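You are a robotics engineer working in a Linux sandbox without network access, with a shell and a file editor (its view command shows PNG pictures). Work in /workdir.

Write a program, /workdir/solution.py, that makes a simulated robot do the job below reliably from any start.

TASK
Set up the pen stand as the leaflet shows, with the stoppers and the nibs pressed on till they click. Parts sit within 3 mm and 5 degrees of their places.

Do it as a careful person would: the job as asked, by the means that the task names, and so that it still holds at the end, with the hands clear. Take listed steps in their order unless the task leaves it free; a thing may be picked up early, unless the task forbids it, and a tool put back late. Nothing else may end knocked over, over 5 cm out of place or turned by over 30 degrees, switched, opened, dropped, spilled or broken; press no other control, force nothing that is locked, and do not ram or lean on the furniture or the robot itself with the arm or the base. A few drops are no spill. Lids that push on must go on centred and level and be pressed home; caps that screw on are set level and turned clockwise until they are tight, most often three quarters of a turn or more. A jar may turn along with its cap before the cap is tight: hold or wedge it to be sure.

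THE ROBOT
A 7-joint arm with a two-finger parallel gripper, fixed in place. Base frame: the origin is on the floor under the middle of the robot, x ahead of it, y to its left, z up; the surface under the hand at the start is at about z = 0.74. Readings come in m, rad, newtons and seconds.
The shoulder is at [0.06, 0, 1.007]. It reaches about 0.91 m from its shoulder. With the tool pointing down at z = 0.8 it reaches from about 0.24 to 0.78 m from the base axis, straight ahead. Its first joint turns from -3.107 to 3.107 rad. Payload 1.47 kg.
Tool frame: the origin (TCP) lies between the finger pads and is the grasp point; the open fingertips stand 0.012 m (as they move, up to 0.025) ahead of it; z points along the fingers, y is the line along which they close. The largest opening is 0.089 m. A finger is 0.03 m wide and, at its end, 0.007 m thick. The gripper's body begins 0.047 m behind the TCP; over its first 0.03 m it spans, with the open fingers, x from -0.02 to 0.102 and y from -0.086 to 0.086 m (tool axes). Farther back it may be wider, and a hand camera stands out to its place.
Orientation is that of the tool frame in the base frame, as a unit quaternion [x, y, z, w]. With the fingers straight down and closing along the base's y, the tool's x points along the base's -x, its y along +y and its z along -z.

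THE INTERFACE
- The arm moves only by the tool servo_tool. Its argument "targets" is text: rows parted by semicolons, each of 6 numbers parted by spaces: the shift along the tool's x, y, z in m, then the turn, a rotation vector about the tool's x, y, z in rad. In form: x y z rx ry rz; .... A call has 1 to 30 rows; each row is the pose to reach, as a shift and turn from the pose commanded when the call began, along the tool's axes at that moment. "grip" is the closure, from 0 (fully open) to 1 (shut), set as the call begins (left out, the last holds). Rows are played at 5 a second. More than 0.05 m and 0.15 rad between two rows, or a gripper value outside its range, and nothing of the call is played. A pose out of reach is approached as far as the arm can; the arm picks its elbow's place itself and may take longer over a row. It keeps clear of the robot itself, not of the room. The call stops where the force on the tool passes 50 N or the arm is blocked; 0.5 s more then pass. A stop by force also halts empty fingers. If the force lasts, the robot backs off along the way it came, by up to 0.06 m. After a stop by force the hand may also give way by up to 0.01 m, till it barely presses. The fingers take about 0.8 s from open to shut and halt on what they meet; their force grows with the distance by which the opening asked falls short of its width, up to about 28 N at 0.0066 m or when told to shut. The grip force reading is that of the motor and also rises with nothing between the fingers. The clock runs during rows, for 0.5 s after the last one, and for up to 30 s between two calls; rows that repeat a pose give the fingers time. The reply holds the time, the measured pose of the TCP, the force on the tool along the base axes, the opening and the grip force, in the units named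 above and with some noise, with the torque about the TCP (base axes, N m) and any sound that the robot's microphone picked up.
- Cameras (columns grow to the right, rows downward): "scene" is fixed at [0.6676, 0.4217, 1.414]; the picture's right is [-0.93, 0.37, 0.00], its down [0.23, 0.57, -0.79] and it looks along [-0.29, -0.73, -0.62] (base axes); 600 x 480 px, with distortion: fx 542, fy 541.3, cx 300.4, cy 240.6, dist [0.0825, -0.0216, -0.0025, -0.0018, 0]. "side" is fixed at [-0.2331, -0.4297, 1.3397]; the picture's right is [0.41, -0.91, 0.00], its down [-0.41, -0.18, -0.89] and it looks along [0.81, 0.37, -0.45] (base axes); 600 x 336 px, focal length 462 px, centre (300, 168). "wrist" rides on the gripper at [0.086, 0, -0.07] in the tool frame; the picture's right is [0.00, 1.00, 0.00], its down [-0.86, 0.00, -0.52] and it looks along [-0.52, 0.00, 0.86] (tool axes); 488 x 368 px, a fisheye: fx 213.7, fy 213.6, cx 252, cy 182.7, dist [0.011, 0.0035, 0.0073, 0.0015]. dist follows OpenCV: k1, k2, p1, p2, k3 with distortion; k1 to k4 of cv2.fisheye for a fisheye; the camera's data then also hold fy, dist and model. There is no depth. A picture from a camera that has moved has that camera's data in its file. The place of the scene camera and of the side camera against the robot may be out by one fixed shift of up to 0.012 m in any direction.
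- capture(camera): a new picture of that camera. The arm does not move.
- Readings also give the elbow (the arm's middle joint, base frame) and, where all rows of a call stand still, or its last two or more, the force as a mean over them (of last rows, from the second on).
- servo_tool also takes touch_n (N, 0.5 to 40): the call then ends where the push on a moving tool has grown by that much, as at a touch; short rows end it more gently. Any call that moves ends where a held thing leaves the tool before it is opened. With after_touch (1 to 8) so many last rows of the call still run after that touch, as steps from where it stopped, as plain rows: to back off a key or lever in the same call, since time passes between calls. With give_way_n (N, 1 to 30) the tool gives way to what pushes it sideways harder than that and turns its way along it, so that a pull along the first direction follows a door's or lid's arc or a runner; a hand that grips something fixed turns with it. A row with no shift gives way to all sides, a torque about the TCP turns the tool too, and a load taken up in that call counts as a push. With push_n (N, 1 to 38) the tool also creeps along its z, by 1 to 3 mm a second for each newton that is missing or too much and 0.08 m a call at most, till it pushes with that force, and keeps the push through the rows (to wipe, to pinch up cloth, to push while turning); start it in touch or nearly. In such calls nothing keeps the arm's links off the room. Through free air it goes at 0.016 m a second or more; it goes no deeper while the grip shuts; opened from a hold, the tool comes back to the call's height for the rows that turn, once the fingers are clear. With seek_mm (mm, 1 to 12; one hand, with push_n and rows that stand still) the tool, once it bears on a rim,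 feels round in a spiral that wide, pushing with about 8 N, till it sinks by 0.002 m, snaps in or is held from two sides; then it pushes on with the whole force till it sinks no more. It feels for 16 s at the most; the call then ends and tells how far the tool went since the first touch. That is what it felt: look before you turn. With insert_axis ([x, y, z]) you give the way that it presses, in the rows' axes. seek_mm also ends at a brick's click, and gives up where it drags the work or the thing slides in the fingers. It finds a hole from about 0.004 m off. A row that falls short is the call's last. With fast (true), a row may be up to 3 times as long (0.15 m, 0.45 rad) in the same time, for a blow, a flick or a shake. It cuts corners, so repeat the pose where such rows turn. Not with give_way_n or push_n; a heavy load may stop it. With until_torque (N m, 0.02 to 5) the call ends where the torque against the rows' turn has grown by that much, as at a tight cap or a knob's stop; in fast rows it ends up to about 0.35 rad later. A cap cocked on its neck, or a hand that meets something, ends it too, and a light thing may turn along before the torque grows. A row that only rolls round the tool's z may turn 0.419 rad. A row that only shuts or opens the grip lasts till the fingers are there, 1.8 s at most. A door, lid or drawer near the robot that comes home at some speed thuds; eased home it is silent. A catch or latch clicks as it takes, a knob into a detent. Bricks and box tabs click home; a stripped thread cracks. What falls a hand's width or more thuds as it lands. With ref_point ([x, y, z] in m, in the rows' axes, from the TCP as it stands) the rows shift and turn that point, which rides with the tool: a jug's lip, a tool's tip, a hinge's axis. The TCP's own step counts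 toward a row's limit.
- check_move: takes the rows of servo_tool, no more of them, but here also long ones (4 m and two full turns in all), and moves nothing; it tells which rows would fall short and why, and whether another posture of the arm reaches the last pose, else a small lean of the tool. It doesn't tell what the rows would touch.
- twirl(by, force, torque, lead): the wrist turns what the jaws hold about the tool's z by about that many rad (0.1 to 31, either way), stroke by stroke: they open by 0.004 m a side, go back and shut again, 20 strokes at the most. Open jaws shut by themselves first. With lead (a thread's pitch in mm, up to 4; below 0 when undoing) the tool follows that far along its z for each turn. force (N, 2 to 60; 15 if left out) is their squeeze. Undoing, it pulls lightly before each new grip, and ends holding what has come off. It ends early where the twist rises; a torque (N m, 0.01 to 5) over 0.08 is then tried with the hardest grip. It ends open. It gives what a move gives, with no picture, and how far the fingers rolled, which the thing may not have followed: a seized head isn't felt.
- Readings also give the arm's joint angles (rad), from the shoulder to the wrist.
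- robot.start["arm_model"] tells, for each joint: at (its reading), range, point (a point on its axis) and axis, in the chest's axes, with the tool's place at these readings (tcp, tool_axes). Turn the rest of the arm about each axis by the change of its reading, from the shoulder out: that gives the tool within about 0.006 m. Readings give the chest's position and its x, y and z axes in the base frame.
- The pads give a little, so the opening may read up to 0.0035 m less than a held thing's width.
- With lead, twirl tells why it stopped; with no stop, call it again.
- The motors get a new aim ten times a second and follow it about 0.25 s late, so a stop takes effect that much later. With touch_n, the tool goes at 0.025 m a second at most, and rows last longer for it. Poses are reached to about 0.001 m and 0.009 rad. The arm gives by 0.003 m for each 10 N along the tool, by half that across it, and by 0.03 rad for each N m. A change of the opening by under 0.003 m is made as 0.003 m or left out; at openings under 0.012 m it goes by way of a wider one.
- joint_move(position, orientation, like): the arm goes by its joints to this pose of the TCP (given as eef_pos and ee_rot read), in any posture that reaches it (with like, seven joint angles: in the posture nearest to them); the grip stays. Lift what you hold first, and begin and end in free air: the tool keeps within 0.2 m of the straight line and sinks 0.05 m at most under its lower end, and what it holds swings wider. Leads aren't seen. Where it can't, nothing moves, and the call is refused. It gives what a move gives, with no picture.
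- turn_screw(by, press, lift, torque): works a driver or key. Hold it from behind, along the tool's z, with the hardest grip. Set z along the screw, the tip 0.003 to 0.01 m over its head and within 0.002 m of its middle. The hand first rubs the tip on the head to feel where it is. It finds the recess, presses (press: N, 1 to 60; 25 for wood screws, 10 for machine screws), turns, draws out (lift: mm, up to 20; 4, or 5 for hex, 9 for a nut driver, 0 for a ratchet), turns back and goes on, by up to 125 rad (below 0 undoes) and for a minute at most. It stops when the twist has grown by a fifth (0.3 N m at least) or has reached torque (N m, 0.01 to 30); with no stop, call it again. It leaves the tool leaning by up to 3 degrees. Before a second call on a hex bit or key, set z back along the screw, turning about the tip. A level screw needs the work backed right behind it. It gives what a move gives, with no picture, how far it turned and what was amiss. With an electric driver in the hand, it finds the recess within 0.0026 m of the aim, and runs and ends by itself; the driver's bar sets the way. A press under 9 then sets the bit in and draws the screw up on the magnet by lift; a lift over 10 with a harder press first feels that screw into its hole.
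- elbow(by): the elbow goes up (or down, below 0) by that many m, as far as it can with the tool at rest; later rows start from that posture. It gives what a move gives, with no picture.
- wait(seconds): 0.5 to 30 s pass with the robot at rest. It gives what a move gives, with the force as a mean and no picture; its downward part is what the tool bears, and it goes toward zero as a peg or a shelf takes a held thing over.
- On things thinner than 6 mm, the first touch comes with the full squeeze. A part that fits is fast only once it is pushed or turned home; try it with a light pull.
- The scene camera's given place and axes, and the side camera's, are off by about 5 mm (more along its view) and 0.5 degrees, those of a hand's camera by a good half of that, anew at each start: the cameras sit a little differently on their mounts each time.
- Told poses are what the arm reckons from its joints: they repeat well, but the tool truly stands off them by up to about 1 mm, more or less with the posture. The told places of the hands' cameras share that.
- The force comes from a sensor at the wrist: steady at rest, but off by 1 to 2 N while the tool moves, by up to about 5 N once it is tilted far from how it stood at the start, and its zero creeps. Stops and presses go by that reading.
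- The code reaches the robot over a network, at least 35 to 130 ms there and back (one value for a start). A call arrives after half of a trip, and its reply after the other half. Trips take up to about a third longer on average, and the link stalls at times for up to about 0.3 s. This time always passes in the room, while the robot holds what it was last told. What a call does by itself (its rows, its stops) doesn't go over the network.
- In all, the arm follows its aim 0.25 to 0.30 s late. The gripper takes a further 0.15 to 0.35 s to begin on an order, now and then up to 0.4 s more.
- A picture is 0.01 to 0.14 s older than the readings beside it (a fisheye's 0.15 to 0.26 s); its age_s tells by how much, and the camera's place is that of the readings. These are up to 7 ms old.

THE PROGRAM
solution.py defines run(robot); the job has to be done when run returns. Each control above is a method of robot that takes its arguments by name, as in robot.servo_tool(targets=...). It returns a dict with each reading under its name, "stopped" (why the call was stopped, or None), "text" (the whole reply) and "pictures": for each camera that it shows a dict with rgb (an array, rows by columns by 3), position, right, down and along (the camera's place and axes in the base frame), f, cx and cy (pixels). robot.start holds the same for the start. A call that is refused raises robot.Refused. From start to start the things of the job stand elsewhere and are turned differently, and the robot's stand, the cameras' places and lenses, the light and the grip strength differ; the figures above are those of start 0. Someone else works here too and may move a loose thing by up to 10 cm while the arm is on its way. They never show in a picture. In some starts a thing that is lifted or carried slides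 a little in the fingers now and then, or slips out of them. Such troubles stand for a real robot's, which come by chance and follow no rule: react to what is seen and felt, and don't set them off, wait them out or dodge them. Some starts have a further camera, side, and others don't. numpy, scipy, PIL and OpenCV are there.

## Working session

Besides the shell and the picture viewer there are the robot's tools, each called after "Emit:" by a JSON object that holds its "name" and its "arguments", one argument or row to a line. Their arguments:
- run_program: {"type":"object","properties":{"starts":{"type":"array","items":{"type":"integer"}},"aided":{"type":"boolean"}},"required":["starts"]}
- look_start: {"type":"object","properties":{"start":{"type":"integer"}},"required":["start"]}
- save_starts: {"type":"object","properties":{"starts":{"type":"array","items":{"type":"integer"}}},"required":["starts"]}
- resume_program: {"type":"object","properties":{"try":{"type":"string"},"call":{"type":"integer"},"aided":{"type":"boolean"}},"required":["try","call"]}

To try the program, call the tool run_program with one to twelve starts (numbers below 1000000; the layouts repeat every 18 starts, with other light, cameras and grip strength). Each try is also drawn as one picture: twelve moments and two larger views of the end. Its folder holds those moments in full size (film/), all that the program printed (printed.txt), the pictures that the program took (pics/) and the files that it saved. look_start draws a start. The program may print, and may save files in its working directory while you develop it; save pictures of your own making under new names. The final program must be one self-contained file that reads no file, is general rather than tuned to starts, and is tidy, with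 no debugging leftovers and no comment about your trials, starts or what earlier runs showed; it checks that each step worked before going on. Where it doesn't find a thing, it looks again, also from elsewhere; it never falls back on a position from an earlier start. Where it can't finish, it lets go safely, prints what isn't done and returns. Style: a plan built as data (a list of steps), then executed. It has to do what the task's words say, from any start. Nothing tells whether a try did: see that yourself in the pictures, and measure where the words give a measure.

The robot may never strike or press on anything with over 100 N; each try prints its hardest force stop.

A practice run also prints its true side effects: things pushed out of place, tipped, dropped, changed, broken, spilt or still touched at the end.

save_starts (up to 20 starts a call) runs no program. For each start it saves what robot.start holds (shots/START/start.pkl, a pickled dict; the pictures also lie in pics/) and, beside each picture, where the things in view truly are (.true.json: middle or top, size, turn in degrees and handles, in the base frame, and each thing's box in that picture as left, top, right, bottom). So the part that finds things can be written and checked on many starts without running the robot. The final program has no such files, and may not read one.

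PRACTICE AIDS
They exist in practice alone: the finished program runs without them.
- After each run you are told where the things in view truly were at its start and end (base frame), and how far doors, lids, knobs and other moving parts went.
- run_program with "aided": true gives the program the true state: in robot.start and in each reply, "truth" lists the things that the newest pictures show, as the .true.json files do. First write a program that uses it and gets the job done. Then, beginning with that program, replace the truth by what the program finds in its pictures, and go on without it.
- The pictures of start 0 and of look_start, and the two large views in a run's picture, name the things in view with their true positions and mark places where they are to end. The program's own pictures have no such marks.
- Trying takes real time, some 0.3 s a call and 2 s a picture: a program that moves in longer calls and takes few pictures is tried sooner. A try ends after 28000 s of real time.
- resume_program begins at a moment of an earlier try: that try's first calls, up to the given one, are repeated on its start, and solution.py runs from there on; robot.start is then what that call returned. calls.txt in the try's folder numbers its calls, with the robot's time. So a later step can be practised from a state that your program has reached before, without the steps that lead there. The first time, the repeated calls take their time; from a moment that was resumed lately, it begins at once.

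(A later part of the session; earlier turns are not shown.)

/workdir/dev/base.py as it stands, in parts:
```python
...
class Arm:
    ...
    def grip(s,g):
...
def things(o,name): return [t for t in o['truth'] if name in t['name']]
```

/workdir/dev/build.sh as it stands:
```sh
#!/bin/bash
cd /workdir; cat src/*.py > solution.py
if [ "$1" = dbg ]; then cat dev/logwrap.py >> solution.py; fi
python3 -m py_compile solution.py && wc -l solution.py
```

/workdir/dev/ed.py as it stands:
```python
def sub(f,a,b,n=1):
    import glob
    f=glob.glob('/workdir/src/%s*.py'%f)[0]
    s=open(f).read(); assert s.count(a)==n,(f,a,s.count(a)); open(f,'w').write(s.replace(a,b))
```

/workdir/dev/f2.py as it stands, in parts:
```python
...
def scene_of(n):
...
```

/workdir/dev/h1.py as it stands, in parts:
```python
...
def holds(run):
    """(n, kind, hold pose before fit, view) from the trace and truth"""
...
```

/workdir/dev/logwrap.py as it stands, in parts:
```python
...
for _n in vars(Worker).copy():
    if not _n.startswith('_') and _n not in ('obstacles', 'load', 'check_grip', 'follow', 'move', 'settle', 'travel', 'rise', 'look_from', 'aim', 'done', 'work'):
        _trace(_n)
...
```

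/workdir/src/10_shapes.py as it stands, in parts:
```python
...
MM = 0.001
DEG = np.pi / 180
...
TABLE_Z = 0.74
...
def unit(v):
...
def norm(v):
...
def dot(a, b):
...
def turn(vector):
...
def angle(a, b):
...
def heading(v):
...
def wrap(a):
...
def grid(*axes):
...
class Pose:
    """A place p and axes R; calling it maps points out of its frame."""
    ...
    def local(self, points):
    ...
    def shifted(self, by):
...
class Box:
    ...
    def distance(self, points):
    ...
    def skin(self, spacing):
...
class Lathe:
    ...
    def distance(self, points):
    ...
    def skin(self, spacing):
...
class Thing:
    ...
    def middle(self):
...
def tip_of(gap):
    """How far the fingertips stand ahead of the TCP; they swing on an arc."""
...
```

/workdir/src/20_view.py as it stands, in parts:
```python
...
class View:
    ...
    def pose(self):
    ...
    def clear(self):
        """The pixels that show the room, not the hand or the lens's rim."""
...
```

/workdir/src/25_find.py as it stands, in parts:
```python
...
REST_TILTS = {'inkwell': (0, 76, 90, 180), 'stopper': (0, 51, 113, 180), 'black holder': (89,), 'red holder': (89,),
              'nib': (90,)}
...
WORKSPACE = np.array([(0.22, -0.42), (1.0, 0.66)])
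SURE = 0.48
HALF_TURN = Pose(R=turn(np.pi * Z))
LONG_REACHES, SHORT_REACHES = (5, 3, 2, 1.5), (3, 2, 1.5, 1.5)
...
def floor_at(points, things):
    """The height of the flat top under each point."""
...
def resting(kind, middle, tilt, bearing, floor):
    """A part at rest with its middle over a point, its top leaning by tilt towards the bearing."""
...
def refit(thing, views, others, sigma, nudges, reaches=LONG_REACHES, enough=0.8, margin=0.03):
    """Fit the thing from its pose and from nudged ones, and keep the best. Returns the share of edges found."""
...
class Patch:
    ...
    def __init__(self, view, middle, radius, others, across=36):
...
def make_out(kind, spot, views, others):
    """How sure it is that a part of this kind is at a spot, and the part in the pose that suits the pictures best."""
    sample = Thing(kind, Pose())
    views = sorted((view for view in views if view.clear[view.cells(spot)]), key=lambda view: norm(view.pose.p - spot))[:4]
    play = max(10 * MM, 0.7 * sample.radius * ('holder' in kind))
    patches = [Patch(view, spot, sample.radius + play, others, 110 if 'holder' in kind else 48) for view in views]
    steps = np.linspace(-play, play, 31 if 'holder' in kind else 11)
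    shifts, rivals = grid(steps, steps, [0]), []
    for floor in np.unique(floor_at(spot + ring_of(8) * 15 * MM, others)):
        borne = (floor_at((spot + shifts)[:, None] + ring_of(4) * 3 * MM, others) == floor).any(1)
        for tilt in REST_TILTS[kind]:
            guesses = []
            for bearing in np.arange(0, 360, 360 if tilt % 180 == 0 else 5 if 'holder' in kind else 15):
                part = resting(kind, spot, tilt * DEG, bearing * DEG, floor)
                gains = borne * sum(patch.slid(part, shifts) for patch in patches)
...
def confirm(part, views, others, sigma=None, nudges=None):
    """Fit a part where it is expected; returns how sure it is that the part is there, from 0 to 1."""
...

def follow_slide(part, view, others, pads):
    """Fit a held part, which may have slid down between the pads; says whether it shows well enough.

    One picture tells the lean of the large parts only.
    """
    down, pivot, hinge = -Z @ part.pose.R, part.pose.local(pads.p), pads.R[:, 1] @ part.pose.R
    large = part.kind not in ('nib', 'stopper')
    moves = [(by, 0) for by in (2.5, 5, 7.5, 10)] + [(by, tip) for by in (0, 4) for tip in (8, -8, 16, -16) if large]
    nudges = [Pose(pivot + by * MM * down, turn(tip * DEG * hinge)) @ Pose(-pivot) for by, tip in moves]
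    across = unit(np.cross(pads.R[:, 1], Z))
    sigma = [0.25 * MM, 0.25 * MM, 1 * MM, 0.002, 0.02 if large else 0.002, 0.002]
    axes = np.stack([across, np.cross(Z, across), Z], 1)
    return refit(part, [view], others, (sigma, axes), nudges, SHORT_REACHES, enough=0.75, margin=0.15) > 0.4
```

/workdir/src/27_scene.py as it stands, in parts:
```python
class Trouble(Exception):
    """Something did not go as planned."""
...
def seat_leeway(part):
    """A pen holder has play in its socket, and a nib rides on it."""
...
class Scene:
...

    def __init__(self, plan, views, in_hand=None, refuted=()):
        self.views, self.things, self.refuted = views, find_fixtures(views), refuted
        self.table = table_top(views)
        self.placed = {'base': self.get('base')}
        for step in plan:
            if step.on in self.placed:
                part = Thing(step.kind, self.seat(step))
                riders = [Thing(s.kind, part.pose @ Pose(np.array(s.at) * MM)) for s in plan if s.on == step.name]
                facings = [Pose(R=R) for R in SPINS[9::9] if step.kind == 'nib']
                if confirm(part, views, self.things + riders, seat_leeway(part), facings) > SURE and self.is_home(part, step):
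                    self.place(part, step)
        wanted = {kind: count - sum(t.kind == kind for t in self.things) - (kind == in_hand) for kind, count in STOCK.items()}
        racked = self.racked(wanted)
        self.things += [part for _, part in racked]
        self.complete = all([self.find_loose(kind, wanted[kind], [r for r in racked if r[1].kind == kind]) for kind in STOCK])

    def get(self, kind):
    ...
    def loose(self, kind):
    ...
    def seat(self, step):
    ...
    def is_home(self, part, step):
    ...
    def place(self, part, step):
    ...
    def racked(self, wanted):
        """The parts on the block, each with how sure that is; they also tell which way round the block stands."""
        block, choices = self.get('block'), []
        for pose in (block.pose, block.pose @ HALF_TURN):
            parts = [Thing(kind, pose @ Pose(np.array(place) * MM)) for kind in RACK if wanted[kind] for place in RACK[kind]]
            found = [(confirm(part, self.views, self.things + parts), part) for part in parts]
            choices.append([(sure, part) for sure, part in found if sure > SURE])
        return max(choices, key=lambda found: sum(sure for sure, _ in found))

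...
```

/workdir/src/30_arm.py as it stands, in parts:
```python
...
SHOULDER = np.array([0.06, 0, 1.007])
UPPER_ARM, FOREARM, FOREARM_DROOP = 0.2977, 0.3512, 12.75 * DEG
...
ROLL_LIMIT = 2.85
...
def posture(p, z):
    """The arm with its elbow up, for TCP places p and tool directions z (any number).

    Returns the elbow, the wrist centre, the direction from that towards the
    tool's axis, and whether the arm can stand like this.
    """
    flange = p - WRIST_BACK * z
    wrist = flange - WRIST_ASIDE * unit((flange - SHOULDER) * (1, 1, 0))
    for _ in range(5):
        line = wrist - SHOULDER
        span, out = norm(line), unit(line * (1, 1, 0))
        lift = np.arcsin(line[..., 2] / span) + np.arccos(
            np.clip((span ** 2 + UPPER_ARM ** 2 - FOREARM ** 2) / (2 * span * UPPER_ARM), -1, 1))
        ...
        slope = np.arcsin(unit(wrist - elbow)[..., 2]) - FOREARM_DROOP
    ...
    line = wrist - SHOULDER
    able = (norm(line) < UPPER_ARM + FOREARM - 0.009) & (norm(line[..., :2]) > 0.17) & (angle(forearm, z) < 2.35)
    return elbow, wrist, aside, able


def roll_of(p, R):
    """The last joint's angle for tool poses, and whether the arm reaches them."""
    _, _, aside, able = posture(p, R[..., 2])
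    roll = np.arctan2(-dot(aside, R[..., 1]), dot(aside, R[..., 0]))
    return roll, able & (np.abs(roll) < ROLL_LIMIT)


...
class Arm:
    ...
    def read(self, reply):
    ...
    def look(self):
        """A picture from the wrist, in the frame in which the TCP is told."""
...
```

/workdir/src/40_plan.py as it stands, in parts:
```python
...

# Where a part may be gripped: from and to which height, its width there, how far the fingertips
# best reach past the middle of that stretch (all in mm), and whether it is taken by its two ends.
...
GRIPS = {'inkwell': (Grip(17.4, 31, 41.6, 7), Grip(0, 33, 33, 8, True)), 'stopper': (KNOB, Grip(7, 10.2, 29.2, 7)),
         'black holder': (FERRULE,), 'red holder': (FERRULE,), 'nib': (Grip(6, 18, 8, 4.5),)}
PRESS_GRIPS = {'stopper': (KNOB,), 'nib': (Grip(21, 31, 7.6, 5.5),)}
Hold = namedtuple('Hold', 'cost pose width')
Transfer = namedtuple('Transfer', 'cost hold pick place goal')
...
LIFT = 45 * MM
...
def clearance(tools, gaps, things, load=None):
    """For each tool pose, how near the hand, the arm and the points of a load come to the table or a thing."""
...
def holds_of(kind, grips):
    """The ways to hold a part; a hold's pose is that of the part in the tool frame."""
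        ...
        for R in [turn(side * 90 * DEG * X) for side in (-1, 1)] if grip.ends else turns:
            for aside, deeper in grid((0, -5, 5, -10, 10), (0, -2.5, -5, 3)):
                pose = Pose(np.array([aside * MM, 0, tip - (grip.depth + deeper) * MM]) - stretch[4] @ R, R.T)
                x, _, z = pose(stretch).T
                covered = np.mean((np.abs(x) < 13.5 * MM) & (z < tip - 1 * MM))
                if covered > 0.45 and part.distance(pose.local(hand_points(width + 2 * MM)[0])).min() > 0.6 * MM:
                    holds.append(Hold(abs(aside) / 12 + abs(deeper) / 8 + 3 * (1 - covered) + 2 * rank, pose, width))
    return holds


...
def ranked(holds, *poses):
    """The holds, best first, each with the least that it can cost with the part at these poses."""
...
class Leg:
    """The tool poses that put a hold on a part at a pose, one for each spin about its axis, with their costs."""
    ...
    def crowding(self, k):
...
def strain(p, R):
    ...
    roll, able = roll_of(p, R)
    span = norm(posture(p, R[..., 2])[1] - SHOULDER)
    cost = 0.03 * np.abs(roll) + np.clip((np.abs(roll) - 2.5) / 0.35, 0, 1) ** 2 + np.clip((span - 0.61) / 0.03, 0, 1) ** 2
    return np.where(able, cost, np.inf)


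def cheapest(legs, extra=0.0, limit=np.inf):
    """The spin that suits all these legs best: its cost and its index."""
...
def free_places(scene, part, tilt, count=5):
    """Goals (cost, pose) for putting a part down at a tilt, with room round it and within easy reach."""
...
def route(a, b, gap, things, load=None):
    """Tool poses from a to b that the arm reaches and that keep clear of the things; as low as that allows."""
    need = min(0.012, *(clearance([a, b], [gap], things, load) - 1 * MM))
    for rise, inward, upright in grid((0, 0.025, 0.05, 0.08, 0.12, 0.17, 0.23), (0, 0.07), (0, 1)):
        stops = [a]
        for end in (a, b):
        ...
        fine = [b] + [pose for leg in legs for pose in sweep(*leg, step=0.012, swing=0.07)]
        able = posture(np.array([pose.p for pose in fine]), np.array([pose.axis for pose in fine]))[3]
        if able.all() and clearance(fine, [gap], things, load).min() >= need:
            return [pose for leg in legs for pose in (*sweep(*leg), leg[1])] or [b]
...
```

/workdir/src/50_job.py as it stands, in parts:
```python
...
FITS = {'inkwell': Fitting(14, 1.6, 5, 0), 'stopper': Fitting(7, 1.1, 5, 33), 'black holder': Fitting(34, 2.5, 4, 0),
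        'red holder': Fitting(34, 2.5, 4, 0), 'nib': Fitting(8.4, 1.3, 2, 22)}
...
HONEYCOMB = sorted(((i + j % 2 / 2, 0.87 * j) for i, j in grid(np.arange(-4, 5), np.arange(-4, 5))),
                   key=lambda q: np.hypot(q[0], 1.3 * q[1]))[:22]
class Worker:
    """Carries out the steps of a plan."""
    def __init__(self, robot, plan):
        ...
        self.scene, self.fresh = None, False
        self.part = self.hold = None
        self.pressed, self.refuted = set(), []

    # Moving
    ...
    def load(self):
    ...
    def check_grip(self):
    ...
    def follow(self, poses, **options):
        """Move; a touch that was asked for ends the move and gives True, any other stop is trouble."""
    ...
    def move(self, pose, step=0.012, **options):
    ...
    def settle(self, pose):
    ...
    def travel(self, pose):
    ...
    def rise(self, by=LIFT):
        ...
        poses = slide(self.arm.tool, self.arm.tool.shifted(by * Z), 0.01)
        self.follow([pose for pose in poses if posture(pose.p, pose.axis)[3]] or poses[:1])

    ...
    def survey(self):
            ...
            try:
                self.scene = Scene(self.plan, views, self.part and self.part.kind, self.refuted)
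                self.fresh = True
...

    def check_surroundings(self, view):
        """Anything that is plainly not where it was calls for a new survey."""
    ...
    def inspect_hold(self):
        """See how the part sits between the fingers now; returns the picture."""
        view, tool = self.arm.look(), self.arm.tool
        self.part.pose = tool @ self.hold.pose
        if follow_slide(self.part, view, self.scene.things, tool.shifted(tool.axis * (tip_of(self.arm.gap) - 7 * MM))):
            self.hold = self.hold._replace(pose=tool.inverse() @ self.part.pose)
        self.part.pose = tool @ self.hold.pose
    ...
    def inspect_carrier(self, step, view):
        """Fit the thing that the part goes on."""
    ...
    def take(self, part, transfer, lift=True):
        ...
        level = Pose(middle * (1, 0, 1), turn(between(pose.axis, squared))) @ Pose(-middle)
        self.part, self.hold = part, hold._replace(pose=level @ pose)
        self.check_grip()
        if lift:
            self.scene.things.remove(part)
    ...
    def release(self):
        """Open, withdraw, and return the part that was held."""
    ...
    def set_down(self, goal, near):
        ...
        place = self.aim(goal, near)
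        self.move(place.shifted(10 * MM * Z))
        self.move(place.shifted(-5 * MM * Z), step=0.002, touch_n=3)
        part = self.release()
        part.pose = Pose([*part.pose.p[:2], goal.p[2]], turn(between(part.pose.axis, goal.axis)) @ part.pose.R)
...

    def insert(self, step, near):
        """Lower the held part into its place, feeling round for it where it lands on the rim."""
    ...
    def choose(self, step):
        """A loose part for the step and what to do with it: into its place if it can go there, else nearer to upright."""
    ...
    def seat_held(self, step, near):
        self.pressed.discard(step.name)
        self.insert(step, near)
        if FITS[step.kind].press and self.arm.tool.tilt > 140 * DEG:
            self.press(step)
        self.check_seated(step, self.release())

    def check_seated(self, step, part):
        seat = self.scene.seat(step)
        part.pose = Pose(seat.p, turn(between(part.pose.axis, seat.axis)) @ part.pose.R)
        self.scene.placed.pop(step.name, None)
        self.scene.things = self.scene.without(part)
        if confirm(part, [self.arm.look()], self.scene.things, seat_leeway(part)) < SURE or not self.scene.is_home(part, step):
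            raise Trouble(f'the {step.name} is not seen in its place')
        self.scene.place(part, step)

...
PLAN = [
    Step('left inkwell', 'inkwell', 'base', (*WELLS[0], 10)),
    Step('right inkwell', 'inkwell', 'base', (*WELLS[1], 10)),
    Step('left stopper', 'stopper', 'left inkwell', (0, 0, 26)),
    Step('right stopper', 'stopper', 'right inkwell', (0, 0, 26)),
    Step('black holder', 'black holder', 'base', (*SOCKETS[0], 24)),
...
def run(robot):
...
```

```bash
cd /workdir; python3 - <<'E'
import sys; sys.path.insert(0,'dev')
from ed import sub
# hold following
s=open('src/25_find.py').read()
s=s[:s.index('\n\ndef follow_slide')]+'''

def follow_slide(part, view, others, pads, swings):
    """Fit a held part, which may have slid down between the pads or swung about them; says if it shows well enough."""
    down, pivot, hinge = -Z @ part.pose.R, part.pose.local(pads.p), pads.R[:, 1] @ part.pose.R
    moves = [(by, 0) for by in (2.5, 5, 7.5, 10)] + [(by, tip) for by in (0, 4) for tip in (8, -8, 16, -16) if swings]
    nudges = [Pose(pivot + by * MM * down, turn(tip * DEG * hinge)) @ Pose(-pivot) for by, tip in moves]
    across = unit(np.cross(pads.R[:, 1], Z))
    sigma = [0.25 * MM, 0.25 * MM, 1 * MM, 0.002, 0.02 if swings else 0.002, 0.002]
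    axes = np.stack([across, np.cross(Z, across), Z], 1)
    return refit(part, [view], others, (sigma, axes), nudges, SHORT_REACHES, enough=0.75, margin=0.15) > 0.4
'''
open('src/25_find.py','w').write(s)
sub('25','SURE = 0.48','SURE = 0.38')
sub('25','''key=lambda view: norm(view.pose.p - spot))[:4]
''','''key=lambda view: norm(view.pose.p - spot))[:4]
    if len(views) < 2:
        return 0, None
''')
sub('50','''        """See how the part sits between the fingers now; returns the picture."""
        view, tool = self.arm.look(), self.arm.tool
        self.part.pose = tool @ self.hold.pose
        if follow_slide(self.part, view, self.scene.things, tool.shifted(tool.axis * (tip_of(self.arm.gap) - 7 * MM))):
''','''        """See how the part sits between the fingers now, unless it is too small for that; returns the picture."""
        view, tool = self.arm.look(), self.arm.tool
        self.part.pose = tool @ self.hold.pose
        pads = tool.shifted(tool.axis * (tip_of(self.arm.gap) - 7 * MM))
        swings = self.lay and self.part.kind != 'stopper'
        if self.part.kind != 'nib' and follow_slide(self.part, view, self.scene.things, pads, swings):
''')
sub('50','''        self.part = self.hold = None
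        self.pressed, self.refuted = set(), []
''','''        self.part, self.hold, self.lay = None, None, False
        self.tried, self.pressed, self.refuted = set(), set(), []
''')
sub('50','''        self.part, self.hold = part, hold._replace(pose=level @ pose)
        self.check_grip()
''','''        self.part, self.hold, self.lay = part, hold._replace(pose=level @ pose), not part.standing
        self.arm.sounds.clear()
        self.check_grip()
''')
# presence
sub('27','def __init__(self, plan, views, in_hand=None, refuted=()):','def __init__(self, plan, views, in_hand=None, refuted=(), tried=()):')
sub('27','''                if confirm(part, views, self.things + riders, seat_leeway(part), facings) > SURE and self.is_home(part, step):
''','''                sure = confirm(part, views, self.things + riders, seat_leeway(part), facings)
                if sure > (0.33 if step.name in tried else 0.48) and self.is_home(part, step):
''')
sub('27','for sure, part in found if sure > SURE])','for sure, part in found if sure > 0.45])')
sub('50','self.part and self.part.kind, self.refuted)','self.part and self.part.kind, self.refuted, self.tried)')
# insert / press
s=open('src/50_job.py').read()
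a=s.index('    def insert(self'); b=s.index('    # Steps')
s=s[:a]+'''    def lower(self, home, touch):
        """Go down towards a pose till something is touched; returns how far above it that is."""
        self.move(home.shifted(-6 * MM * Z), step=0.003, touch_n=touch)
        return self.arm.tool.p[2] - home.p[2]

    def line_up(self, step, near):
        """Bring the held part over its place, looking on the way down; returns the tool's pose for its home."""
        fitting = FITS[step.kind]
        self.travel(self.aim(self.scene.seat(step), near).shifted(max(LIFT, (fitting.depth + 22) * MM) * Z))
        view = self.inspect_hold()
        self.inspect_carrier(step, view)
        self.check_surroundings(view)
        self.move(self.aim(self.scene.seat(step), near).shifted((fitting.depth + 12) * MM * Z), 0.005, touch_n=fitting.touch)
        self.inspect_carrier(step, self.inspect_hold())
        return self.aim(self.scene.seat(step), near)

    def insert(self, step, home):
        """Lower the held part into its place, feeling round for it where it lands on the rim.

        The part may hang lower in the fingers than is known, so the highest touch is taken as the rim.
        """
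        fitting = FITS[step.kind]
        sideways = unit(np.cross(home.R[:, 1], Z))
        rim, hover, touches = fitting.depth * MM, self.arm.tool.p[2] - home.p[2], []
        for along, across in HONEYCOMB:
            aim = home.shifted(1.4 * fitting.catch * MM * (along * sideways + across * np.cross(Z, sideways)))
            self.settle(aim.shifted(hover * Z))
            touches.append((self.lower(aim, fitting.touch), aim))
            rim, (height, deepest) = max(rim, touches[-1][0]), min(touches, key=lambda touch: touch[0])
            if height < rim - 3 * MM and deepest is aim:
                break
            hover = rim + min(fitting.depth + 2, 10) * MM
            self.move(Pose([*self.arm.tool.p[:2], home.p[2] + hover], home.R))
            if height < rim - 3 * MM:
                self.settle(deepest.shifted(hover * Z))
                if self.lower(deepest, fitting.touch) < rim - 3 * MM:
                    break
        else:
            raise Trouble(f'the {step.kind} does not go into its place')
        for _ in range(2):
            if self.arm.tool.p[2] - home.p[2] > 3 * MM and not fitting.press:
                self.lower(Pose([*self.arm.tool.p[:2], home.p[2]], home.R), fitting.touch + 2)

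    def press(self, step):
        """Press the held part straight down, a little harder each time, till it clicks, and ease off.

        Says whether it clicked or bore the whole push.
        """
        start, idle = self.arm.tool, self.arm.force[2]

        def nudge(down):
            self.move(Pose([*start.p[:2], self.arm.tool.p[2] - down], start.R))
            return self.arm.force[2] - idle

        push = nudge(3 * MM)
        for _ in range(22):
            if self.arm.heard_click or push > FITS[step.kind].press or start.p[2] - self.arm.tool.p[2] > 7 * MM:
                break
            push = nudge(2 * MM)
        home = self.arm.heard_click or push > FITS[step.kind].press
        for _ in range(6):
            if push > 3:
                push = nudge(-min(0.4 * push, 5) * MM)
        return home

'''+s[b:]
open('src/50_job.py','w').write(s)
sub('50','''        self.pressed.discard(step.name)
        self.insert(step, near)
        if FITS[step.kind].press and self.arm.tool.tilt > 140 * DEG:
            self.press(step)
        self.check_seated(step, self.release())
''','''        self.pressed.discard(step.name)
        self.insert(step, self.line_up(step, near))
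        if FITS[step.kind].press and self.arm.tool.tilt > 140 * DEG:
            self.press(step)
        if self.arm.heard_click:
            self.pressed.add(step.name)
        elif FITS[step.kind].press:
            self.part.pose = self.arm.tool @ self.hold.pose
            self.inspect_carrier(step, self.arm.look())
            if norm((self.part.pose.p - self.scene.seat(step).p)[:2]) > 4 * MM:
                raise Trouble(f'the {step.kind} has come down beside its place')
        self.tried.add(step.name)
        self.check_seated(step, self.release())
''')
sub('50','''            self.press(step)
            return self.check_seated''','''            if self.press(step):
                self.pressed.add(step.name)
            return self.check_seated''')
sub('50','''        self.move(place.shifted(10 * MM * Z))
        self.move(place.shifted(-5 * MM * Z), step=0.002, touch_n=3)
''','''        self.move(place.shifted(22 * MM * Z))
        self.lower(place, 3)
''')
# reach slack
sub('30','''tool's axis, and whether the arm can stand like this.''','''tool's axis, and how far inside its reach the arm is (below 0: outside).''')
sub('30','''    able = (norm(line) < UPPER_ARM + FOREARM - 0.009) & (norm(line[..., :2]) > 0.17) & (angle(forearm, z) < 2.35)
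    return elbow, wrist, aside, able
''','''    slack = np.min([UPPER_ARM + FOREARM - 0.009 - norm(line), norm(line[..., :2]) - 0.15, 0.1 * (2.35 - angle(forearm, z))], 0)
    return elbow, wrist, aside, slack


def slack_of(poses):
    return posture(np.array([pose.p for pose in poses]), np.array([pose.axis for pose in poses]))[3]
''')
sub('30','''    _, _, aside, able = posture(p, R[..., 2])
    roll = np.arctan2(-dot(aside, R[..., 1]), dot(aside, R[..., 0]))
    return roll, able & (np.abs(roll) < ROLL_LIMIT)''','''    _, _, aside, slack = posture(p, R[..., 2])
    roll = np.arctan2(-dot(aside, R[..., 1]), dot(aside, R[..., 0]))
    return roll, (slack > 0) & (np.abs(roll) < ROLL_LIMIT)''')
sub('40','''    span = norm(posture(p, R[..., 2])[1] - SHOULDER)
    cost = 0.03 * np.abs(roll) + np.clip((np.abs(roll) - 2.5) / 0.35, 0, 1) ** 2 + np.clip((span - 0.61) / 0.03, 0, 1) ** 2
''','''    slack = posture(p, R[..., 2])[3]
    cost = 0.03 * np.abs(roll) + np.clip((np.abs(roll) - 2.5) / 0.35, 0, 1) ** 2 + np.clip(1 - slack / 0.03, 0, 1) ** 2
''')
sub('40','''    need = min(0.012, *(clearance([a, b], [gap], things, load) - 1 * MM))
''','''    need = min(0.012, *(clearance([a, b], [gap], things, load) - 1 * MM))
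    slack = min(0, *slack_of([a, b])) - 4 * MM
''')
sub('40','''        able = posture(np.array([pose.p for pose in fine]), np.array([pose.axis for pose in fine]))[3]
        if able.all() and clearance''','''        if slack_of(fine).min() > slack and clearance''')
sub('50','''        self.follow([pose for pose in poses if posture(pose.p, pose.axis)[3]] or poses[:1])''',
'''        self.follow([pose for pose, slack in zip(poses, slack_of(poses)) if slack > -6 * MM] or poses[:1])''')
E
sed -i "s/'check_grip', 'follow', 'move'/'check_grip', 'follow', 'lower', 'move'/" dev/logwrap.py
dev/build.sh dbg; ls dev/scenes; time (python3 dev/f2.py 0 1 2 3 4 5 6 7 8 > /tmp/a.txt & python3 dev/f2.py 9 10 11 12 13 14 15 16 17 > /tmp/b.txt; wait); cat /tmp/a.txt /tmp/b.txt
```

```text
1689 solution.py
0.pkl
1.pkl
10.pkl
11.pkl
12.pkl
13.pkl
14.pkl
15.pkl
16.pkl
17.pkl
2.pkl
3.pkl
4.pkl
5.pkl
6.pkl
7.pkl
8.pkl
9.pkl
0 | . . . . . . . .  36s
1 | . . . s112>51(34,27;9) s51>0(33,18;4) . . . . .  43s
2 | .  FAIL no inkwell can be reached . . . n0>0(12,12;4) .  32s
3 | . . . . . . . .  40s
4 | . i76>76(8,8;2) i76>0(40,36;6) . . . . . . .  38s
5 | . . . . . . . .  38s
6 | . i81>0(39,42;7) . . s64>0(23,54;18) . . . . .  38s
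7 |  FAIL no inkwell can be reached  FAIL no inkwell can be reached . . n0>0(12,12;4) .  31s
8 | . . . s115>51(37,27;9) s51>0(33,18;4) . . . . .  44s
9 | . i78>0(36,42;7) . . . . . . .  35s
10 | . i76>76(8,8;2) i76>0(40,36;6) . . . . . . .  39s
11 | . i75>0(39,36;7) . . s113>51(35,27;8) s51>0(33,18;3) . . . . .  40s
12 | . i0>0(18,18;5) . s115>51(37,27;9) s51>0(33,18;4) . . . . .  47s
13 | . . . s116>51(44,21;11) s51>0(33,18;3) . . . . .  41s
14 | i77>76(7,8;2) i76>0(40,36;6) . i77>0(35,42;7) . . . . . . .  39s
15 | . i80>0(38,42;7) . . . . . . .  42s
16 | .  FAIL no inkwell is in sight . . . . .  35s
17 | .  FAIL no inkwell is in sight . . . n0>0(18,18;5) .  25s
real	5m43.312s
user	11m21.031s
sys	0m0.229s
```

```bash
cd /workdir
cat > dev/f3.py <<'E'
from f2 import *
for n in sys.argv[1:]:
    S=scene_of(n); print(n)
    for t in S.things:
        if t.kind in('base','block','leaflet','board') or (t.kind in ('inkwell','stopper')):
            print('  ',t.kind,t.middle.round(3),'tilt %.0f'%(t.pose.tilt/DEG),'head %.0f'%(heading(t.pose.R[:,0] if t.standing else t.pose.axis)/DEG),'bearing %.0f'%(heading(t.middle-SHOULDER)/DEG),'dist %.3f'%norm(t.middle-SHOULDER))
E
python3 dev/f3.py 2 7; ls shots | head -30; ls shots/2 shots/2/pics
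```

```text
2
   board [0.601 0.313 0.745] tilt 0 head 91 bearing 30 dist 0.678
   base [0.636 0.313 0.753] tilt 0 head -89 bearing 29 dist 0.703
   block [0.608 0.168 0.765] tilt 0 head 91 bearing 17 dist 0.622
   leaflet [0.887 0.241 0.872] tilt 0 head -86 bearing 16 dist 0.872
   inkwell [0.642 0.461 0.766] tilt 0 head 0 bearing 38 dist 0.781
   inkwell [0.773 0.44  0.761] tilt 89 head -8 bearing 32 dist 0.873
   stopper [0.531 0.333 0.764] tilt 0 head 0 bearing 35 dist 0.626
   stopper [0.475 0.278 0.764] tilt 0 head 0 bearing 34 dist 0.555
7
   board [0.598 0.348 0.745] tilt 0 head 98 bearing 33 dist 0.692
   base [0.633 0.353 0.753] tilt 0 head -82 bearing 32 dist 0.719
   block [0.623 0.205 0.765] tilt 0 head 98 bearing 20 dist 0.646
   leaflet [0.876 0.427 0.872] tilt 0 head -94 bearing 28 dist 0.931
   inkwell [0.749 0.485 0.761] tilt 88 head 23 bearing 35 dist 0.878
   inkwell [0.761 0.308 0.762] tilt 88 head 3 bearing 24 dist 0.804
   stopper [0.521 0.314 0.764] tilt 0 head 0 bearing 34 dist 0.609
   stopper [0.608 0.504 0.764] tilt 0 head -0 bearing 43 dist 0.783
0
1
10
11
12
13
14
15
16
17
2
3
4
5
6
7
8
9
shots/2:
pics
start.pkl

shots/2/pics:
000_scene.json
000_scene.png
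000_scene.true.json
000_side.json
000_side.png
000_side.true.json
000_wrist.json
000_wrist.png
000_wrist.true.json
```

```bash
cd /workdir; python3 - <<'E'
import json,cv2,numpy as np
for n in (2,7):
    d=json.load(open(f'shots/{n}/pics/000_scene.true.json'))
    d=d if isinstance(d,list) else d.get('things',d)
    for t in d:
        if 'ink' in t['name']: print(n,{k:v for k,v in t.items()})
im=[cv2.imread(f'shots/{n}/pics/000_scene.png') for n in (2,7)]
cv2.imwrite('pics/a.png',np.hstack(im))
E
```

```text
2 {'name': 'china inkwell', 'centre': [0.773, 0.442, 0.76], 'size': [0.042, 0.042, 0.033], 'yaw': 85.0, 'tilt': 90, 'foot_top_z': [0.731, 0.79], 'box': [135, 305, 161, 329]}
2 {'name': 'china inkwell', 'centre': [0.641, 0.463, 0.766], 'size': [0.042, 0.042, 0.033], 'yaw': 80.0, 'tilt': 0, 'foot_top_z': [0.75, 0.783], 'box': [176, 343, 200, 370]}
7 {'name': 'china inkwell', 'centre': [0.762, 0.308, 0.761], 'size': [0.042, 0.042, 0.033], 'yaw': 93.0, 'tilt': 90, 'foot_top_z': [0.737, 0.785], 'box': [211, 256, 237, 281]}
7 {'name': 'china inkwell', 'centre': [0.75, 0.485, 0.761], 'size': [0.042, 0.042, 0.033], 'yaw': -66.0, 'tilt': 90, 'foot_top_z': [0.734, 0.788], 'box': [154, 330, 181, 357]}
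```

View /workdir/pics/a.png

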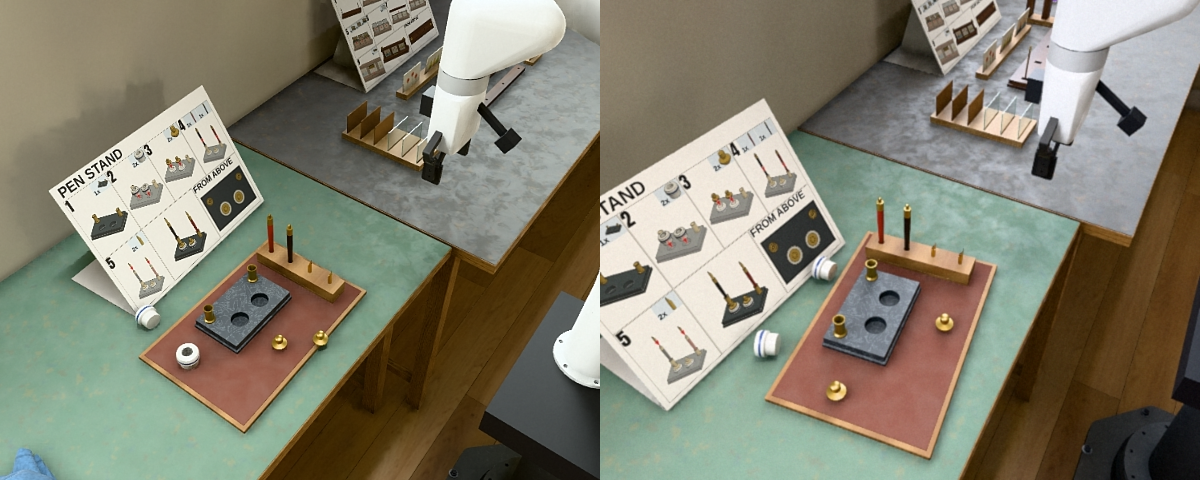

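```bash
cd /workdir; python3 - <<'E'
import sys; sys.path.insert(0,'dev')
from ed import sub
sub('40','for pitch in range(-84, 85, 6)]','for pitch in range(-162, 163, 6)]')
sub('40','(lean < 70 * DEG)','(lean < 80 * DEG)')
sub('40','for swing in (0, -0.7, 0.7) if tilt else (0,):','for swing in (0, -0.8, 0.8, -1.6, 1.6) if tilt else (0,):')
sub('40','def free_places(scene, part, tilt, count=5):','def free_places(scene, part, tilt, count=4):')
E
time (python3 dev/f2.py 2 > /tmp/a.txt & python3 dev/f2.py 7 > /tmp/b.txt; wait); cat /tmp/a.txt /tmp/b.txt
cat > /tmp/p.py <<'E'
import sys; sys.path.insert(0,'dev')
from f2 import *
import cProfile,pstats
S=scene_of(0); W=Worker.__new__(Worker); W.scene=S
def go():
    for step in PLAN:
        t0=time.time(); part,T,seat=W.choose(step); S.things.remove(part); part.pose=T.place@T.hold.pose; S.place(part,step); print(step.name,round(time.time()-t0,1),round(T.cost,1))
cProfile.run('go()','/tmp/prof'); pstats.Stats('/tmp/prof').sort_stats('cumtime').print_stats(14)
E
python3 /tmp/p.py | cut -c1-130 | grep -v '^$'
```

```text
2 | . i89>76(35,38;15) i76>0(40,36;6) . . . . . n0>0(12,12;4) .  37s
7 | i88>76(14,26;6) i76>0(40,36;6) . i88>76(34,44;14) i76>0(40,36;6) . . . . . n0>0(12,12;4) .  34s
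left inkwell 1.7 1.0
right inkwell 1.4 1.0
left stopper 0.4 0.0
right stopper 0.0 0.0
black holder 0.2 0.0
red holder 0.2 0.0
left nib 19.4 2.6
right nib 18.0 2.6
Fri Dec 25 00:05:13 2026    /tmp/prof
         15224380 function calls in 41.427 seconds
   Ordered by: cumulative time
   List reduced from 152 to 14 due to restriction <14>
   ncalls  tottime  percall  cumtime  percall filename:lineno(function)
        1    0.000    0.000   41.429   41.429 {built-in method builtins.exec}
        1    0.000    0.000   41.429   41.429 <string>:1(<module>)
        1    0.000    0.000   41.429   41.429 /tmp/p.py:5(go)
        8    0.000    0.000   41.428    5.179 /workdir/src/50_job.py:270(choose)
        8    0.003    0.000   41.427    5.178 /workdir/src/40_plan.py:127(plan_transfer)
      226    0.018    0.000   39.837    0.176 /workdir/src/40_plan.py:115(cheapest)
     6801    0.012    0.000   39.817    0.006 {built-in method builtins.sum}
    16219    0.009    0.000   39.804    0.002 /workdir/src/40_plan.py:121(<genexpr>)
     9652    0.110    0.000   39.795    0.004 /workdir/src/40_plan.py:93(crowding)
    15209    7.002    0.000   39.593    0.003 /workdir/src/40_plan.py:29(clearance)
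  1461573   17.677    0.000   17.677    0.000 {method 'reduce' of 'numpy.ufunc' objects}
   497384    0.344    0.000   15.037    0.000 /workdir/src/10_shapes.py:28(norm)
    52897    0.149    0.000   12.059    0.000 /workdir/src/10_shapes.py:264(distance)
real	0m37.891s
user	1m12.303s
sys	0m0.200s
```

```bash
cd /workdir; python3 - <<'E'
import sys; sys.path.insert(0,'dev')
from ed import sub
sub('10','''    v = np.asarray(v, float)
    return v / (np.linalg.norm(v, axis=-1, keepdims=True) + 1e-12)
''','''    return np.asarray(v) / (norm(v)[..., None] + 1e-12)
''')
sub('10','return np.linalg.norm(v, axis=-1)','return np.sqrt(dot(v, v))')
sub('10','return np.sum(a * b, -1)',"return np.einsum('...i,...i', a, b)")
sub('40','''    costs, best = sum(leg.costs for leg in legs) + extra, (limit, None)
    for k in np.argsort(costs):
        if costs[k] + 0.1 >= best[0]:
            break
        cost = costs[k] + sum(leg.crowding(k) for leg in legs)
        if cost < best[0]:
            best = cost, k
    return best
''','''    costs, best, covered = sum(leg.costs for leg in legs) + extra, (limit, None), set()
    for k in np.argsort(costs):
        if costs[k] + 0.1 >= best[0]:
            break
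        if k not in covered:
            cost = costs[k] + sum(leg.crowding(k) for leg in legs)
            best = (cost, k) if cost < best[0] else best
            covered.update(range(k - 2, k + 3) if np.isfinite(cost) else ())
    return best
''')
sub('40','''    best = Transfer(np.inf, *[None] * 4)
    for tried, (least, hold) in enumerate(ranked(holds_of(part.kind, GRIPS[part.kind]), part.pose, goals[0][1]) if goals else ()):
        if least + goals[0][0] + 0.02 * tried >= best.cost:
            break
''','''    best, impatience = Transfer(np.inf, *[None] * 4), 0
    for least, hold in ranked(holds_of(part.kind, GRIPS[part.kind]), part.pose, goals[0][1]) if goals else ():
        impatience += 0.04 * bool(best.hold)
        if least + goals[0][0] + impatience >= best.cost:
            break
''')
E
python3 /tmp/p.py | cut -c1-130 | grep -v '^$' | head -9
cat > dev/f4.py <<'E'
from f2 import *
kind=sys.argv[1]; rng=np.random.default_rng(int(sys.argv[2]))
for trial in range(int(sys.argv[3])):
    n=rng.choice([0,1,3,5,6,8,9,10,12,13,15]); S=scene_of(n); W=Worker.__new__(Worker); W.scene=S
    for step in PLAN:
        part=S.loose(step.kind)[0]; S.things.remove(part)
        if step.kind==kind: break
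        part.pose=S.seat(step); S.place(part,step)
    S.things=[t for t in S.things if t.kind!=kind or t in S.placed.values()]
    while True:
        p=S.get('board').pose.p+np.r_[rng.uniform(-.17,.17,2),0]; tilt=rng.choice([t for t in REST_TILTS[kind] if t]); fl=floor_at(p,S.things)
        part=resting(kind,p,tilt*DEG,rng.uniform(0,6.28),fl); P=part.pose(part.solids[0].skin(.004))
        if np.ptp(floor_at(P,S.things))<1e-4 and min(t.distance(P).min() for t in S.things)>-.0005 and S.get('base').distance(P).min()>-1e-4: break
    near=min(t.distance(P).min() for t in S.things if t.kind!='board')
    S.things.append(part); t0=time.time(); out='L%d %s r%.2f near%.0f h%.0f: '%(n,part.middle.round(2),norm(part.middle[:2]),near*1000,wrap(heading(part.pose.axis)-heading(part.middle))/DEG)
    for k in range(4):
        try: part,T,seat=W.choose(step)
        except Trouble as e: out+=' FAIL '; break
        out+='%d>%d(%d,%d;%.0f) '%(part.pose.tilt/DEG+.5,T.goal.tilt/DEG+.5,180-T.pick.tilt/DEG+.5,180-T.place.tilt/DEG+.5,T.cost)
        S.things.remove(part)
        try: route(T.pick.shifted(LIFT*Z),T.place.shifted(LIFT*Z),T.hold.width,S.things,T.hold.pose(part.solids[0].skin(.005)))
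        except Trouble as e: out+='NOROUTE '
        part.pose=T.place@T.hold.pose
        if seat: break
        S.things.append(part)
    print(out,'%.0fs'%(time.time()-t0),flush=True)
E
python3 dev/f4.py nib 1 10 > /tmp/a.txt & python3 dev/f4.py 'black holder' 2 10 > /tmp/b.txt; wait; cat /tmp/a.txt; echo; cat /tmp/b.txt
```

```text
left inkwell 0.7 1.0
right inkwell 0.5 1.0
left stopper 0.4 0.0
right stopper 0.0 0.0
black holder 0.2 0.0
red holder 0.2 0.0
left nib 4.4 2.6
right nib 4.1 2.6
Fri Dec 25 00:05:56 2026    /tmp/prof
L8 [0.73 0.09 0.74] r0.73 near34 h-26: 90>90(0,0;5) 90>90(0,0;4) 90>90(0,0;4) 90>90(0,0;4)  16s
L8 [0.51 0.19 0.75] r0.54 near31 h-82: 90>90(0,0;4) 90>90(0,0;4) 90>90(0,0;4) 90>90(0,0;4)  21s
L3 [0.66 0.44 0.74] r0.79 near79 h-133:  FAIL  0s
L6 [ 0.73 -0.07  0.75] r0.73 near12 h47:  FAIL  16s
L6 [ 0.57 -0.07  0.75] r0.58 near3 h-82: 90>90(0,0;4) 90>90(0,0;4) 90>90(0,0;4) 90>90(0,0;4)  22s
L9 [0.5  0.25 0.75] r0.56 near101 h-141: 90>90(0,0;4) 90>90(0,0;4) 90>90(0,0;4) 90>90(0,0;4)  17s
L12 [0.46 0.34 0.74] r0.57 near125 h-86: 90>90(0,0;4) 90>90(0,0;4) 90>90(0,0;4) 90>90(0,0;4)  13s
L12 [0.44 0.27 0.74] r0.51 near144 h-132: 90>90(0,0;4) 90>90(0,0;4) 90>90(0,0;4) 90>90(0,0;4)  13s
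L6 [0.56 0.06 0.75] r0.57 near112 h146: 90>90(0,0;4) 90>90(0,0;4) 90>90(0,0;4) 90>90(0,0;4)  18s
L13 [0.6  0.32 0.74] r0.68 near54 h-70: 90>90(0,0;5) 90>90(0,0;4) 90>90(0,0;4) 90>90(0,0;4)  14s

L13 [0.39 0.32 0.76] r0.51 near36 h-6: 89>89(1,1;7) 89>89(1,1;5) 89>89(1,1;5) 89>89(1,1;5)  5s
L3 [0.53 0.36 0.76] r0.64 near11 h34: 89>89(1,1;6) 89>89(1,1;6) 89>89(1,1;6) 89>89(1,1;6)  21s
L13 [0.5  0.33 0.76] r0.59 near12 h146: 89>89(1,1;6) 89>89(1,1;5) 89>89(1,1;5) 89>89(1,1;5)  7s
L0 [0.36 0.01 0.75] r0.36 near114 h38: 89>89(1,1;7) 89>89(1,1;7) 89>89(1,1;7) 89>89(1,1;7)  2s
L13 [0.62 0.2  0.75] r0.65 near45 h97:  FAIL  1s
L0 [ 0.54 -0.27  0.76] r0.60 near11 h80: 89>89(1,1;7) 89>89(1,1;7) 89>89(1,1;7) 89>89(1,1;7)  7s
L15 [0.48 0.21 0.76] r0.52 near29 h-89: 89>89(1,1;6) 89>89(1,1;5) 89>89(1,1;5) 89>89(1,1;5)  7s
L3 [0.43 0.33 0.76] r0.54 near27 h-55: 89>89(1,1;7) 89>89(1,1;6) 89>89(1,1;6) 89>89(1,1;6)  24s
L0 [ 0.67 -0.02  0.76] r0.67 near54 h-41: 89>89(1,1;7) 89>89(1,1;7) 89>89(1,1;7) 89>89(1,1;7)  3s
L1 [0.54 0.25 0.76] r0.59 near62 h61: 89>89(1,1;6) 89>89(1,1;6) 89>89(1,1;6) 89>89(1,1;6)  4s
```

```bash
cd /workdir; cat > /tmp/q.py <<'E'
import sys; sys.path.insert(0,'dev')
from f2 import *
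S=scene_of(3)
for kind in ('black holder','nib'):
    S=scene_of(3)
    for step in PLAN:
        part=S.loose(step.kind)[0]; S.things.remove(part)
        if step.kind==kind: break
        part.pose=S.seat(step); S.place(part,step)
    part=resting(kind,np.array([.45,-.1,0]),REST_TILTS[kind][0]*DEG,np.pi,TABLE_Z); res={}
    for h in holds_of(kind,GRIPS[kind]):
        pitch=round(angle(h.pose.axis,-Z)/DEG)
        if not 50<pitch<92: continue
        a=Leg(part.pose,h,S.things); b=Leg(S.seat(step),h,S.things)
        ca=cheapest([a])[0]; cb=cheapest([b])[0] if np.isfinite(ca) else np.nan
        r=res.setdefault(pitch,[0,0,0,0]); r[0]+=1; r[1]+=np.isfinite(ca); r[2]+=np.isfinite(b.costs).any(); r[3]+=np.isfinite(cb)
    print(kind,{k:[int(x) for x in v] for k,v in sorted(res.items())})
E
python3 /tmp/q.py
```

```text
black holder {54: [40, 0, 40, 0], 60: [40, 0, 40, 0], 66: [40, 0, 40, 0], 72: [40, 0, 40, 0], 78: [40, 0, 40, 0], 84: [40, 2, 0, 0], 90: [40, 5, 0, 0]}
nib {54: [28, 0, 28, 0], 60: [28, 0, 28, 0], 66: [28, 0, 28, 0], 72: [30, 0, 30, 0], 78: [30, 0, 30, 0], 84: [30, 1, 0, 0], 90: [30, 5, 0, 0]}
```

```bash
cd /workdir; python3 - <<'E'
import sys; sys.path.insert(0,'dev')
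from ed import sub
sub('40','''            for aside, deeper in grid((0, -5, 5, -10, 10), (0, -2.5, -5, 3)):
                pose = Pose(np.array([aside * MM, 0, tip - (grip.depth + deeper) * MM]) - stretch[4] @ R, R.T)
''','''            for aside, depth in grid((0, -5, 5, -10, 10), grip.depths):
                pose = Pose(np.array([aside * MM, 0, tip - depth * MM]) - stretch[4] @ R, R.T)
''')
sub('40','''                    holds.append(Hold(abs(aside) / 12 + abs(deeper) / 8 + 3 * (1 - covered) + 2 * rank, pose, width))
''','''                    cost = abs(aside) / 12 + abs(depth - grip.depths[0]) / 8 + 3 * (1 - covered) + 2 * rank
                    holds.append(Hold(cost, pose, width))
''')
s=open('src/40_plan.py').read()
a=s.index('# Where a part may be gripped'); b=s.index("Hold = namedtuple")
s=s[:a]+'''# Where a part may be gripped: from and to which height, its width there, how far the fingertips may
# reach past the middle of that stretch, best first (all in mm), and whether it is taken by its two ends.
Grip = namedtuple('Grip', 'low high width depths ends', defaults=[False])
KNOB, FERRULE = Grip(17.2, 26.4, 14.8, (8.5, 6, 3.5, 11.5)), Grip(104.3, 120.6, 12.2, (10, 7, 4.5, 3, 2))
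GRIPS = {'inkwell': (Grip(17.4, 31, 41.6, (7, 4.5, 2, 10)), Grip(0, 33, 33, (8, 5.5, 3, 11), True)),
         'stopper': (KNOB, Grip(7, 10.2, 29.2, (7, 4.5, 2, 10))),
         'black holder': (FERRULE,), 'red holder': (FERRULE,), 'nib': (Grip(6, 18, 8, (4.5, 2.8, 2, 1.2, 7.5)),)}
PRESS_GRIPS = {'stopper': (KNOB,), 'nib': (Grip(21, 31, 7.6, (5.5, 3, 8.5)),)}
'''+s[b:]
open('src/40_plan.py','w').write(s)
E
python3 /tmp/q.py;python3 dev/f4.py nib 1 10 > /tmp/a.txt & python3 dev/f4.py 'black holder' 2 10 > /tmp/b.txt; wait; cat /tmp/a.txt; echo; cat /tmp/b.txt
```

```text
black holder {54: [46, 0, 46, 0], 60: [46, 0, 46, 0], 66: [46, 0, 46, 0], 72: [48, 4, 48, 4], 78: [48, 10, 48, 10], 84: [50, 24, 0, 0], 90: [50, 25, 0, 0]}
nib {54: [46, 0, 46, 0], 60: [46, 0, 46, 0], 66: [46, 0, 46, 0], 72: [48, 0, 48, 0], 78: [48, 0, 48, 0], 84: [48, 5, 0, 0], 90: [50, 20, 0, 0]}
L8 [0.73 0.09 0.74] r0.73 near34 h-26: 90>90(0,0;4) 90>90(0,0;3) 90>90(0,0;3) 90>90(0,0;3)  25s
L8 [0.51 0.19 0.75] r0.54 near31 h-82: 90>90(0,0;3) 90>90(0,0;3) 90>90(0,0;3) 90>90(0,0;3)  32s
L3 [0.66 0.44 0.74] r0.79 near79 h-133:  FAIL  1s
L6 [ 0.73 -0.07  0.75] r0.73 near12 h47: 90>90(5,0;6) 90>90(0,0;3) 90>90(0,0;3) 90>90(0,0;3)  32s
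L6 [ 0.57 -0.07  0.75] r0.58 near3 h-82: 90>90(0,0;3) 90>90(0,0;3) 90>90(0,0;3) 90>90(0,0;3)  33s
L9 [0.5  0.25 0.75] r0.56 near101 h-141: 90>90(0,0;3) 90>90(0,0;3) 90>90(0,0;3) 90>90(0,0;3)  25s
L12 [0.46 0.34 0.74] r0.57 near125 h-86: 90>90(0,0;3) 90>90(0,0;3) 90>90(0,0;3) 90>90(0,0;3)  21s
L12 [0.44 0.27 0.74] r0.51 near144 h-132: 90>90(0,0;3) 90>90(0,0;3) 90>90(0,0;3) 90>90(0,0;3)  21s
L6 [0.56 0.06 0.75] r0.57 near112 h146: 90>90(0,0;3) 90>90(0,0;3) 90>90(0,0;3) 90>90(0,0;3)  26s
L13 [0.6  0.32 0.74] r0.68 near54 h-70: 90>90(0,0;4) 90>90(0,0;3) 90>90(0,0;3) 90>90(0,0;3)  23s

L13 [0.39 0.32 0.76] r0.51 near36 h-6: 89>0(17,72;16)  3s
L3 [0.53 0.36 0.76] r0.64 near11 h34: 89>0(17,72;17)  1s
L13 [0.5  0.33 0.76] r0.59 near12 h146: 89>0(17,72;16)  6s
L0 [0.36 0.01 0.75] r0.36 near114 h38: 89>0(17,72;16)  0s
L13 [0.62 0.2  0.75] r0.65 near45 h97:  FAIL  5s
L0 [ 0.54 -0.27  0.76] r0.60 near11 h80: 89>0(17,72;16)  6s
L15 [0.48 0.21 0.76] r0.52 near29 h-89: 89>0(17,72;16)  6s
L3 [0.43 0.33 0.76] r0.54 near27 h-55: 89>0(12,78;19)  6s
L0 [ 0.67 -0.02  0.76] r0.67 near54 h-41: 89>0(11,78;17)  2s
L1 [0.54 0.25 0.76] r0.59 near62 h61: 89>0(17,72;16)  3s
```

```bash
cd /workdir; python3 - <<'E'
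import sys; sys.path.insert(0,'dev')
from ed import sub
sub('40','(lean < 80 * DEG)','(lean < 93 * DEG)')
sub('30','''    slack = np.min([UPPER_ARM + FOREARM - 0.009 - norm(line), norm(line[..., :2]) - 0.15, 0.1 * (2.35 - angle(forearm, z))], 0)
''','''    bent_back = np.minimum(angle(z, -Z) - 68 * DEG, 0.3 - dot(forearm, outward))
    slack = np.min([UPPER_ARM + FOREARM - 0.009 - norm(line), norm(line[..., :2]) - 0.15,
                    0.1 * (2.35 - angle(forearm, z)), -0.1 * bent_back], 0)
''')
E
python3 dev/f4.py nib 1 12 > /tmp/a.txt & python3 dev/f4.py 'black holder' 2 12 > /tmp/b.txt; wait; cat /tmp/a.txt; echo; cat /tmp/b.txt
```

```text
L8 [0.73 0.09 0.74] r0.73 near34 h-26: 90>0(0,90;23)  1s
L8 [0.51 0.19 0.75] r0.54 near31 h-82: 90>0(0,90;23)  11s
L3 [0.66 0.44 0.74] r0.79 near79 h-133:  FAIL  1s
L6 [ 0.73 -0.07  0.75] r0.73 near12 h47: 90>0(5,90;26)  5s
L6 [ 0.57 -0.07  0.75] r0.58 near3 h-82: 90>90(0,0;3) 90>0(0,90;23)  23s
L9 [0.5  0.25 0.75] r0.56 near101 h-141: 90>0(0,90;23)  8s
L12 [0.46 0.34 0.74] r0.57 near125 h-86: 90>0(0,90;23)  2s
L12 [0.44 0.27 0.74] r0.51 near144 h-132: 90>0(0,90;23)  2s
L6 [0.56 0.06 0.75] r0.57 near112 h146: 90>0(0,90;23)  7s
L13 [0.6  0.32 0.74] r0.68 near54 h-70: 90>0(0,90;24)  1s
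L0 [ 0.64 -0.25  0.74] r0.69 near19 h-42: 90>90(5,0;6) 90>0(0,90;23)  10s
L10 [0.4  0.16 0.75] r0.43 near63 h92: 90>0(0,90;23)  9s

L13 [0.39 0.32 0.76] r0.51 near36 h-6: 89>0(17,72;16)  4s
L3 [0.53 0.36 0.76] r0.64 near11 h34: 89>0(17,72;17)  1s
L13 [0.5  0.33 0.76] r0.59 near12 h146: 89>0(17,72;16)  6s
L0 [0.36 0.01 0.75] r0.36 near114 h38: 89>0(17,72;16)  0s
L13 [0.62 0.2  0.75] r0.65 near45 h97:  FAIL  6s
L0 [ 0.54 -0.27  0.76] r0.60 near11 h80: 89>0(17,72;16)  7s
L15 [0.48 0.21 0.76] r0.52 near29 h-89: 89>0(17,72;16)  7s
L3 [0.43 0.33 0.76] r0.54 near27 h-55: 89>0(12,78;19)  7s
L0 [ 0.67 -0.02  0.76] r0.67 near54 h-41: 89>0(11,78;17)  2s
L1 [0.54 0.25 0.76] r0.59 near62 h61: 89>0(17,72;16)  3s
L9 [0.46 0.09 0.75] r0.46 near59 h-90: 89>0(17,72;16)  0s
L0 [ 0.51 -0.2   0.76] r0.54 near30 h-17: 89>0(17,72;16)  4s
```

```bash
cd /workdir; dev/build.sh dbg
```

```text
1694 solution.py
```

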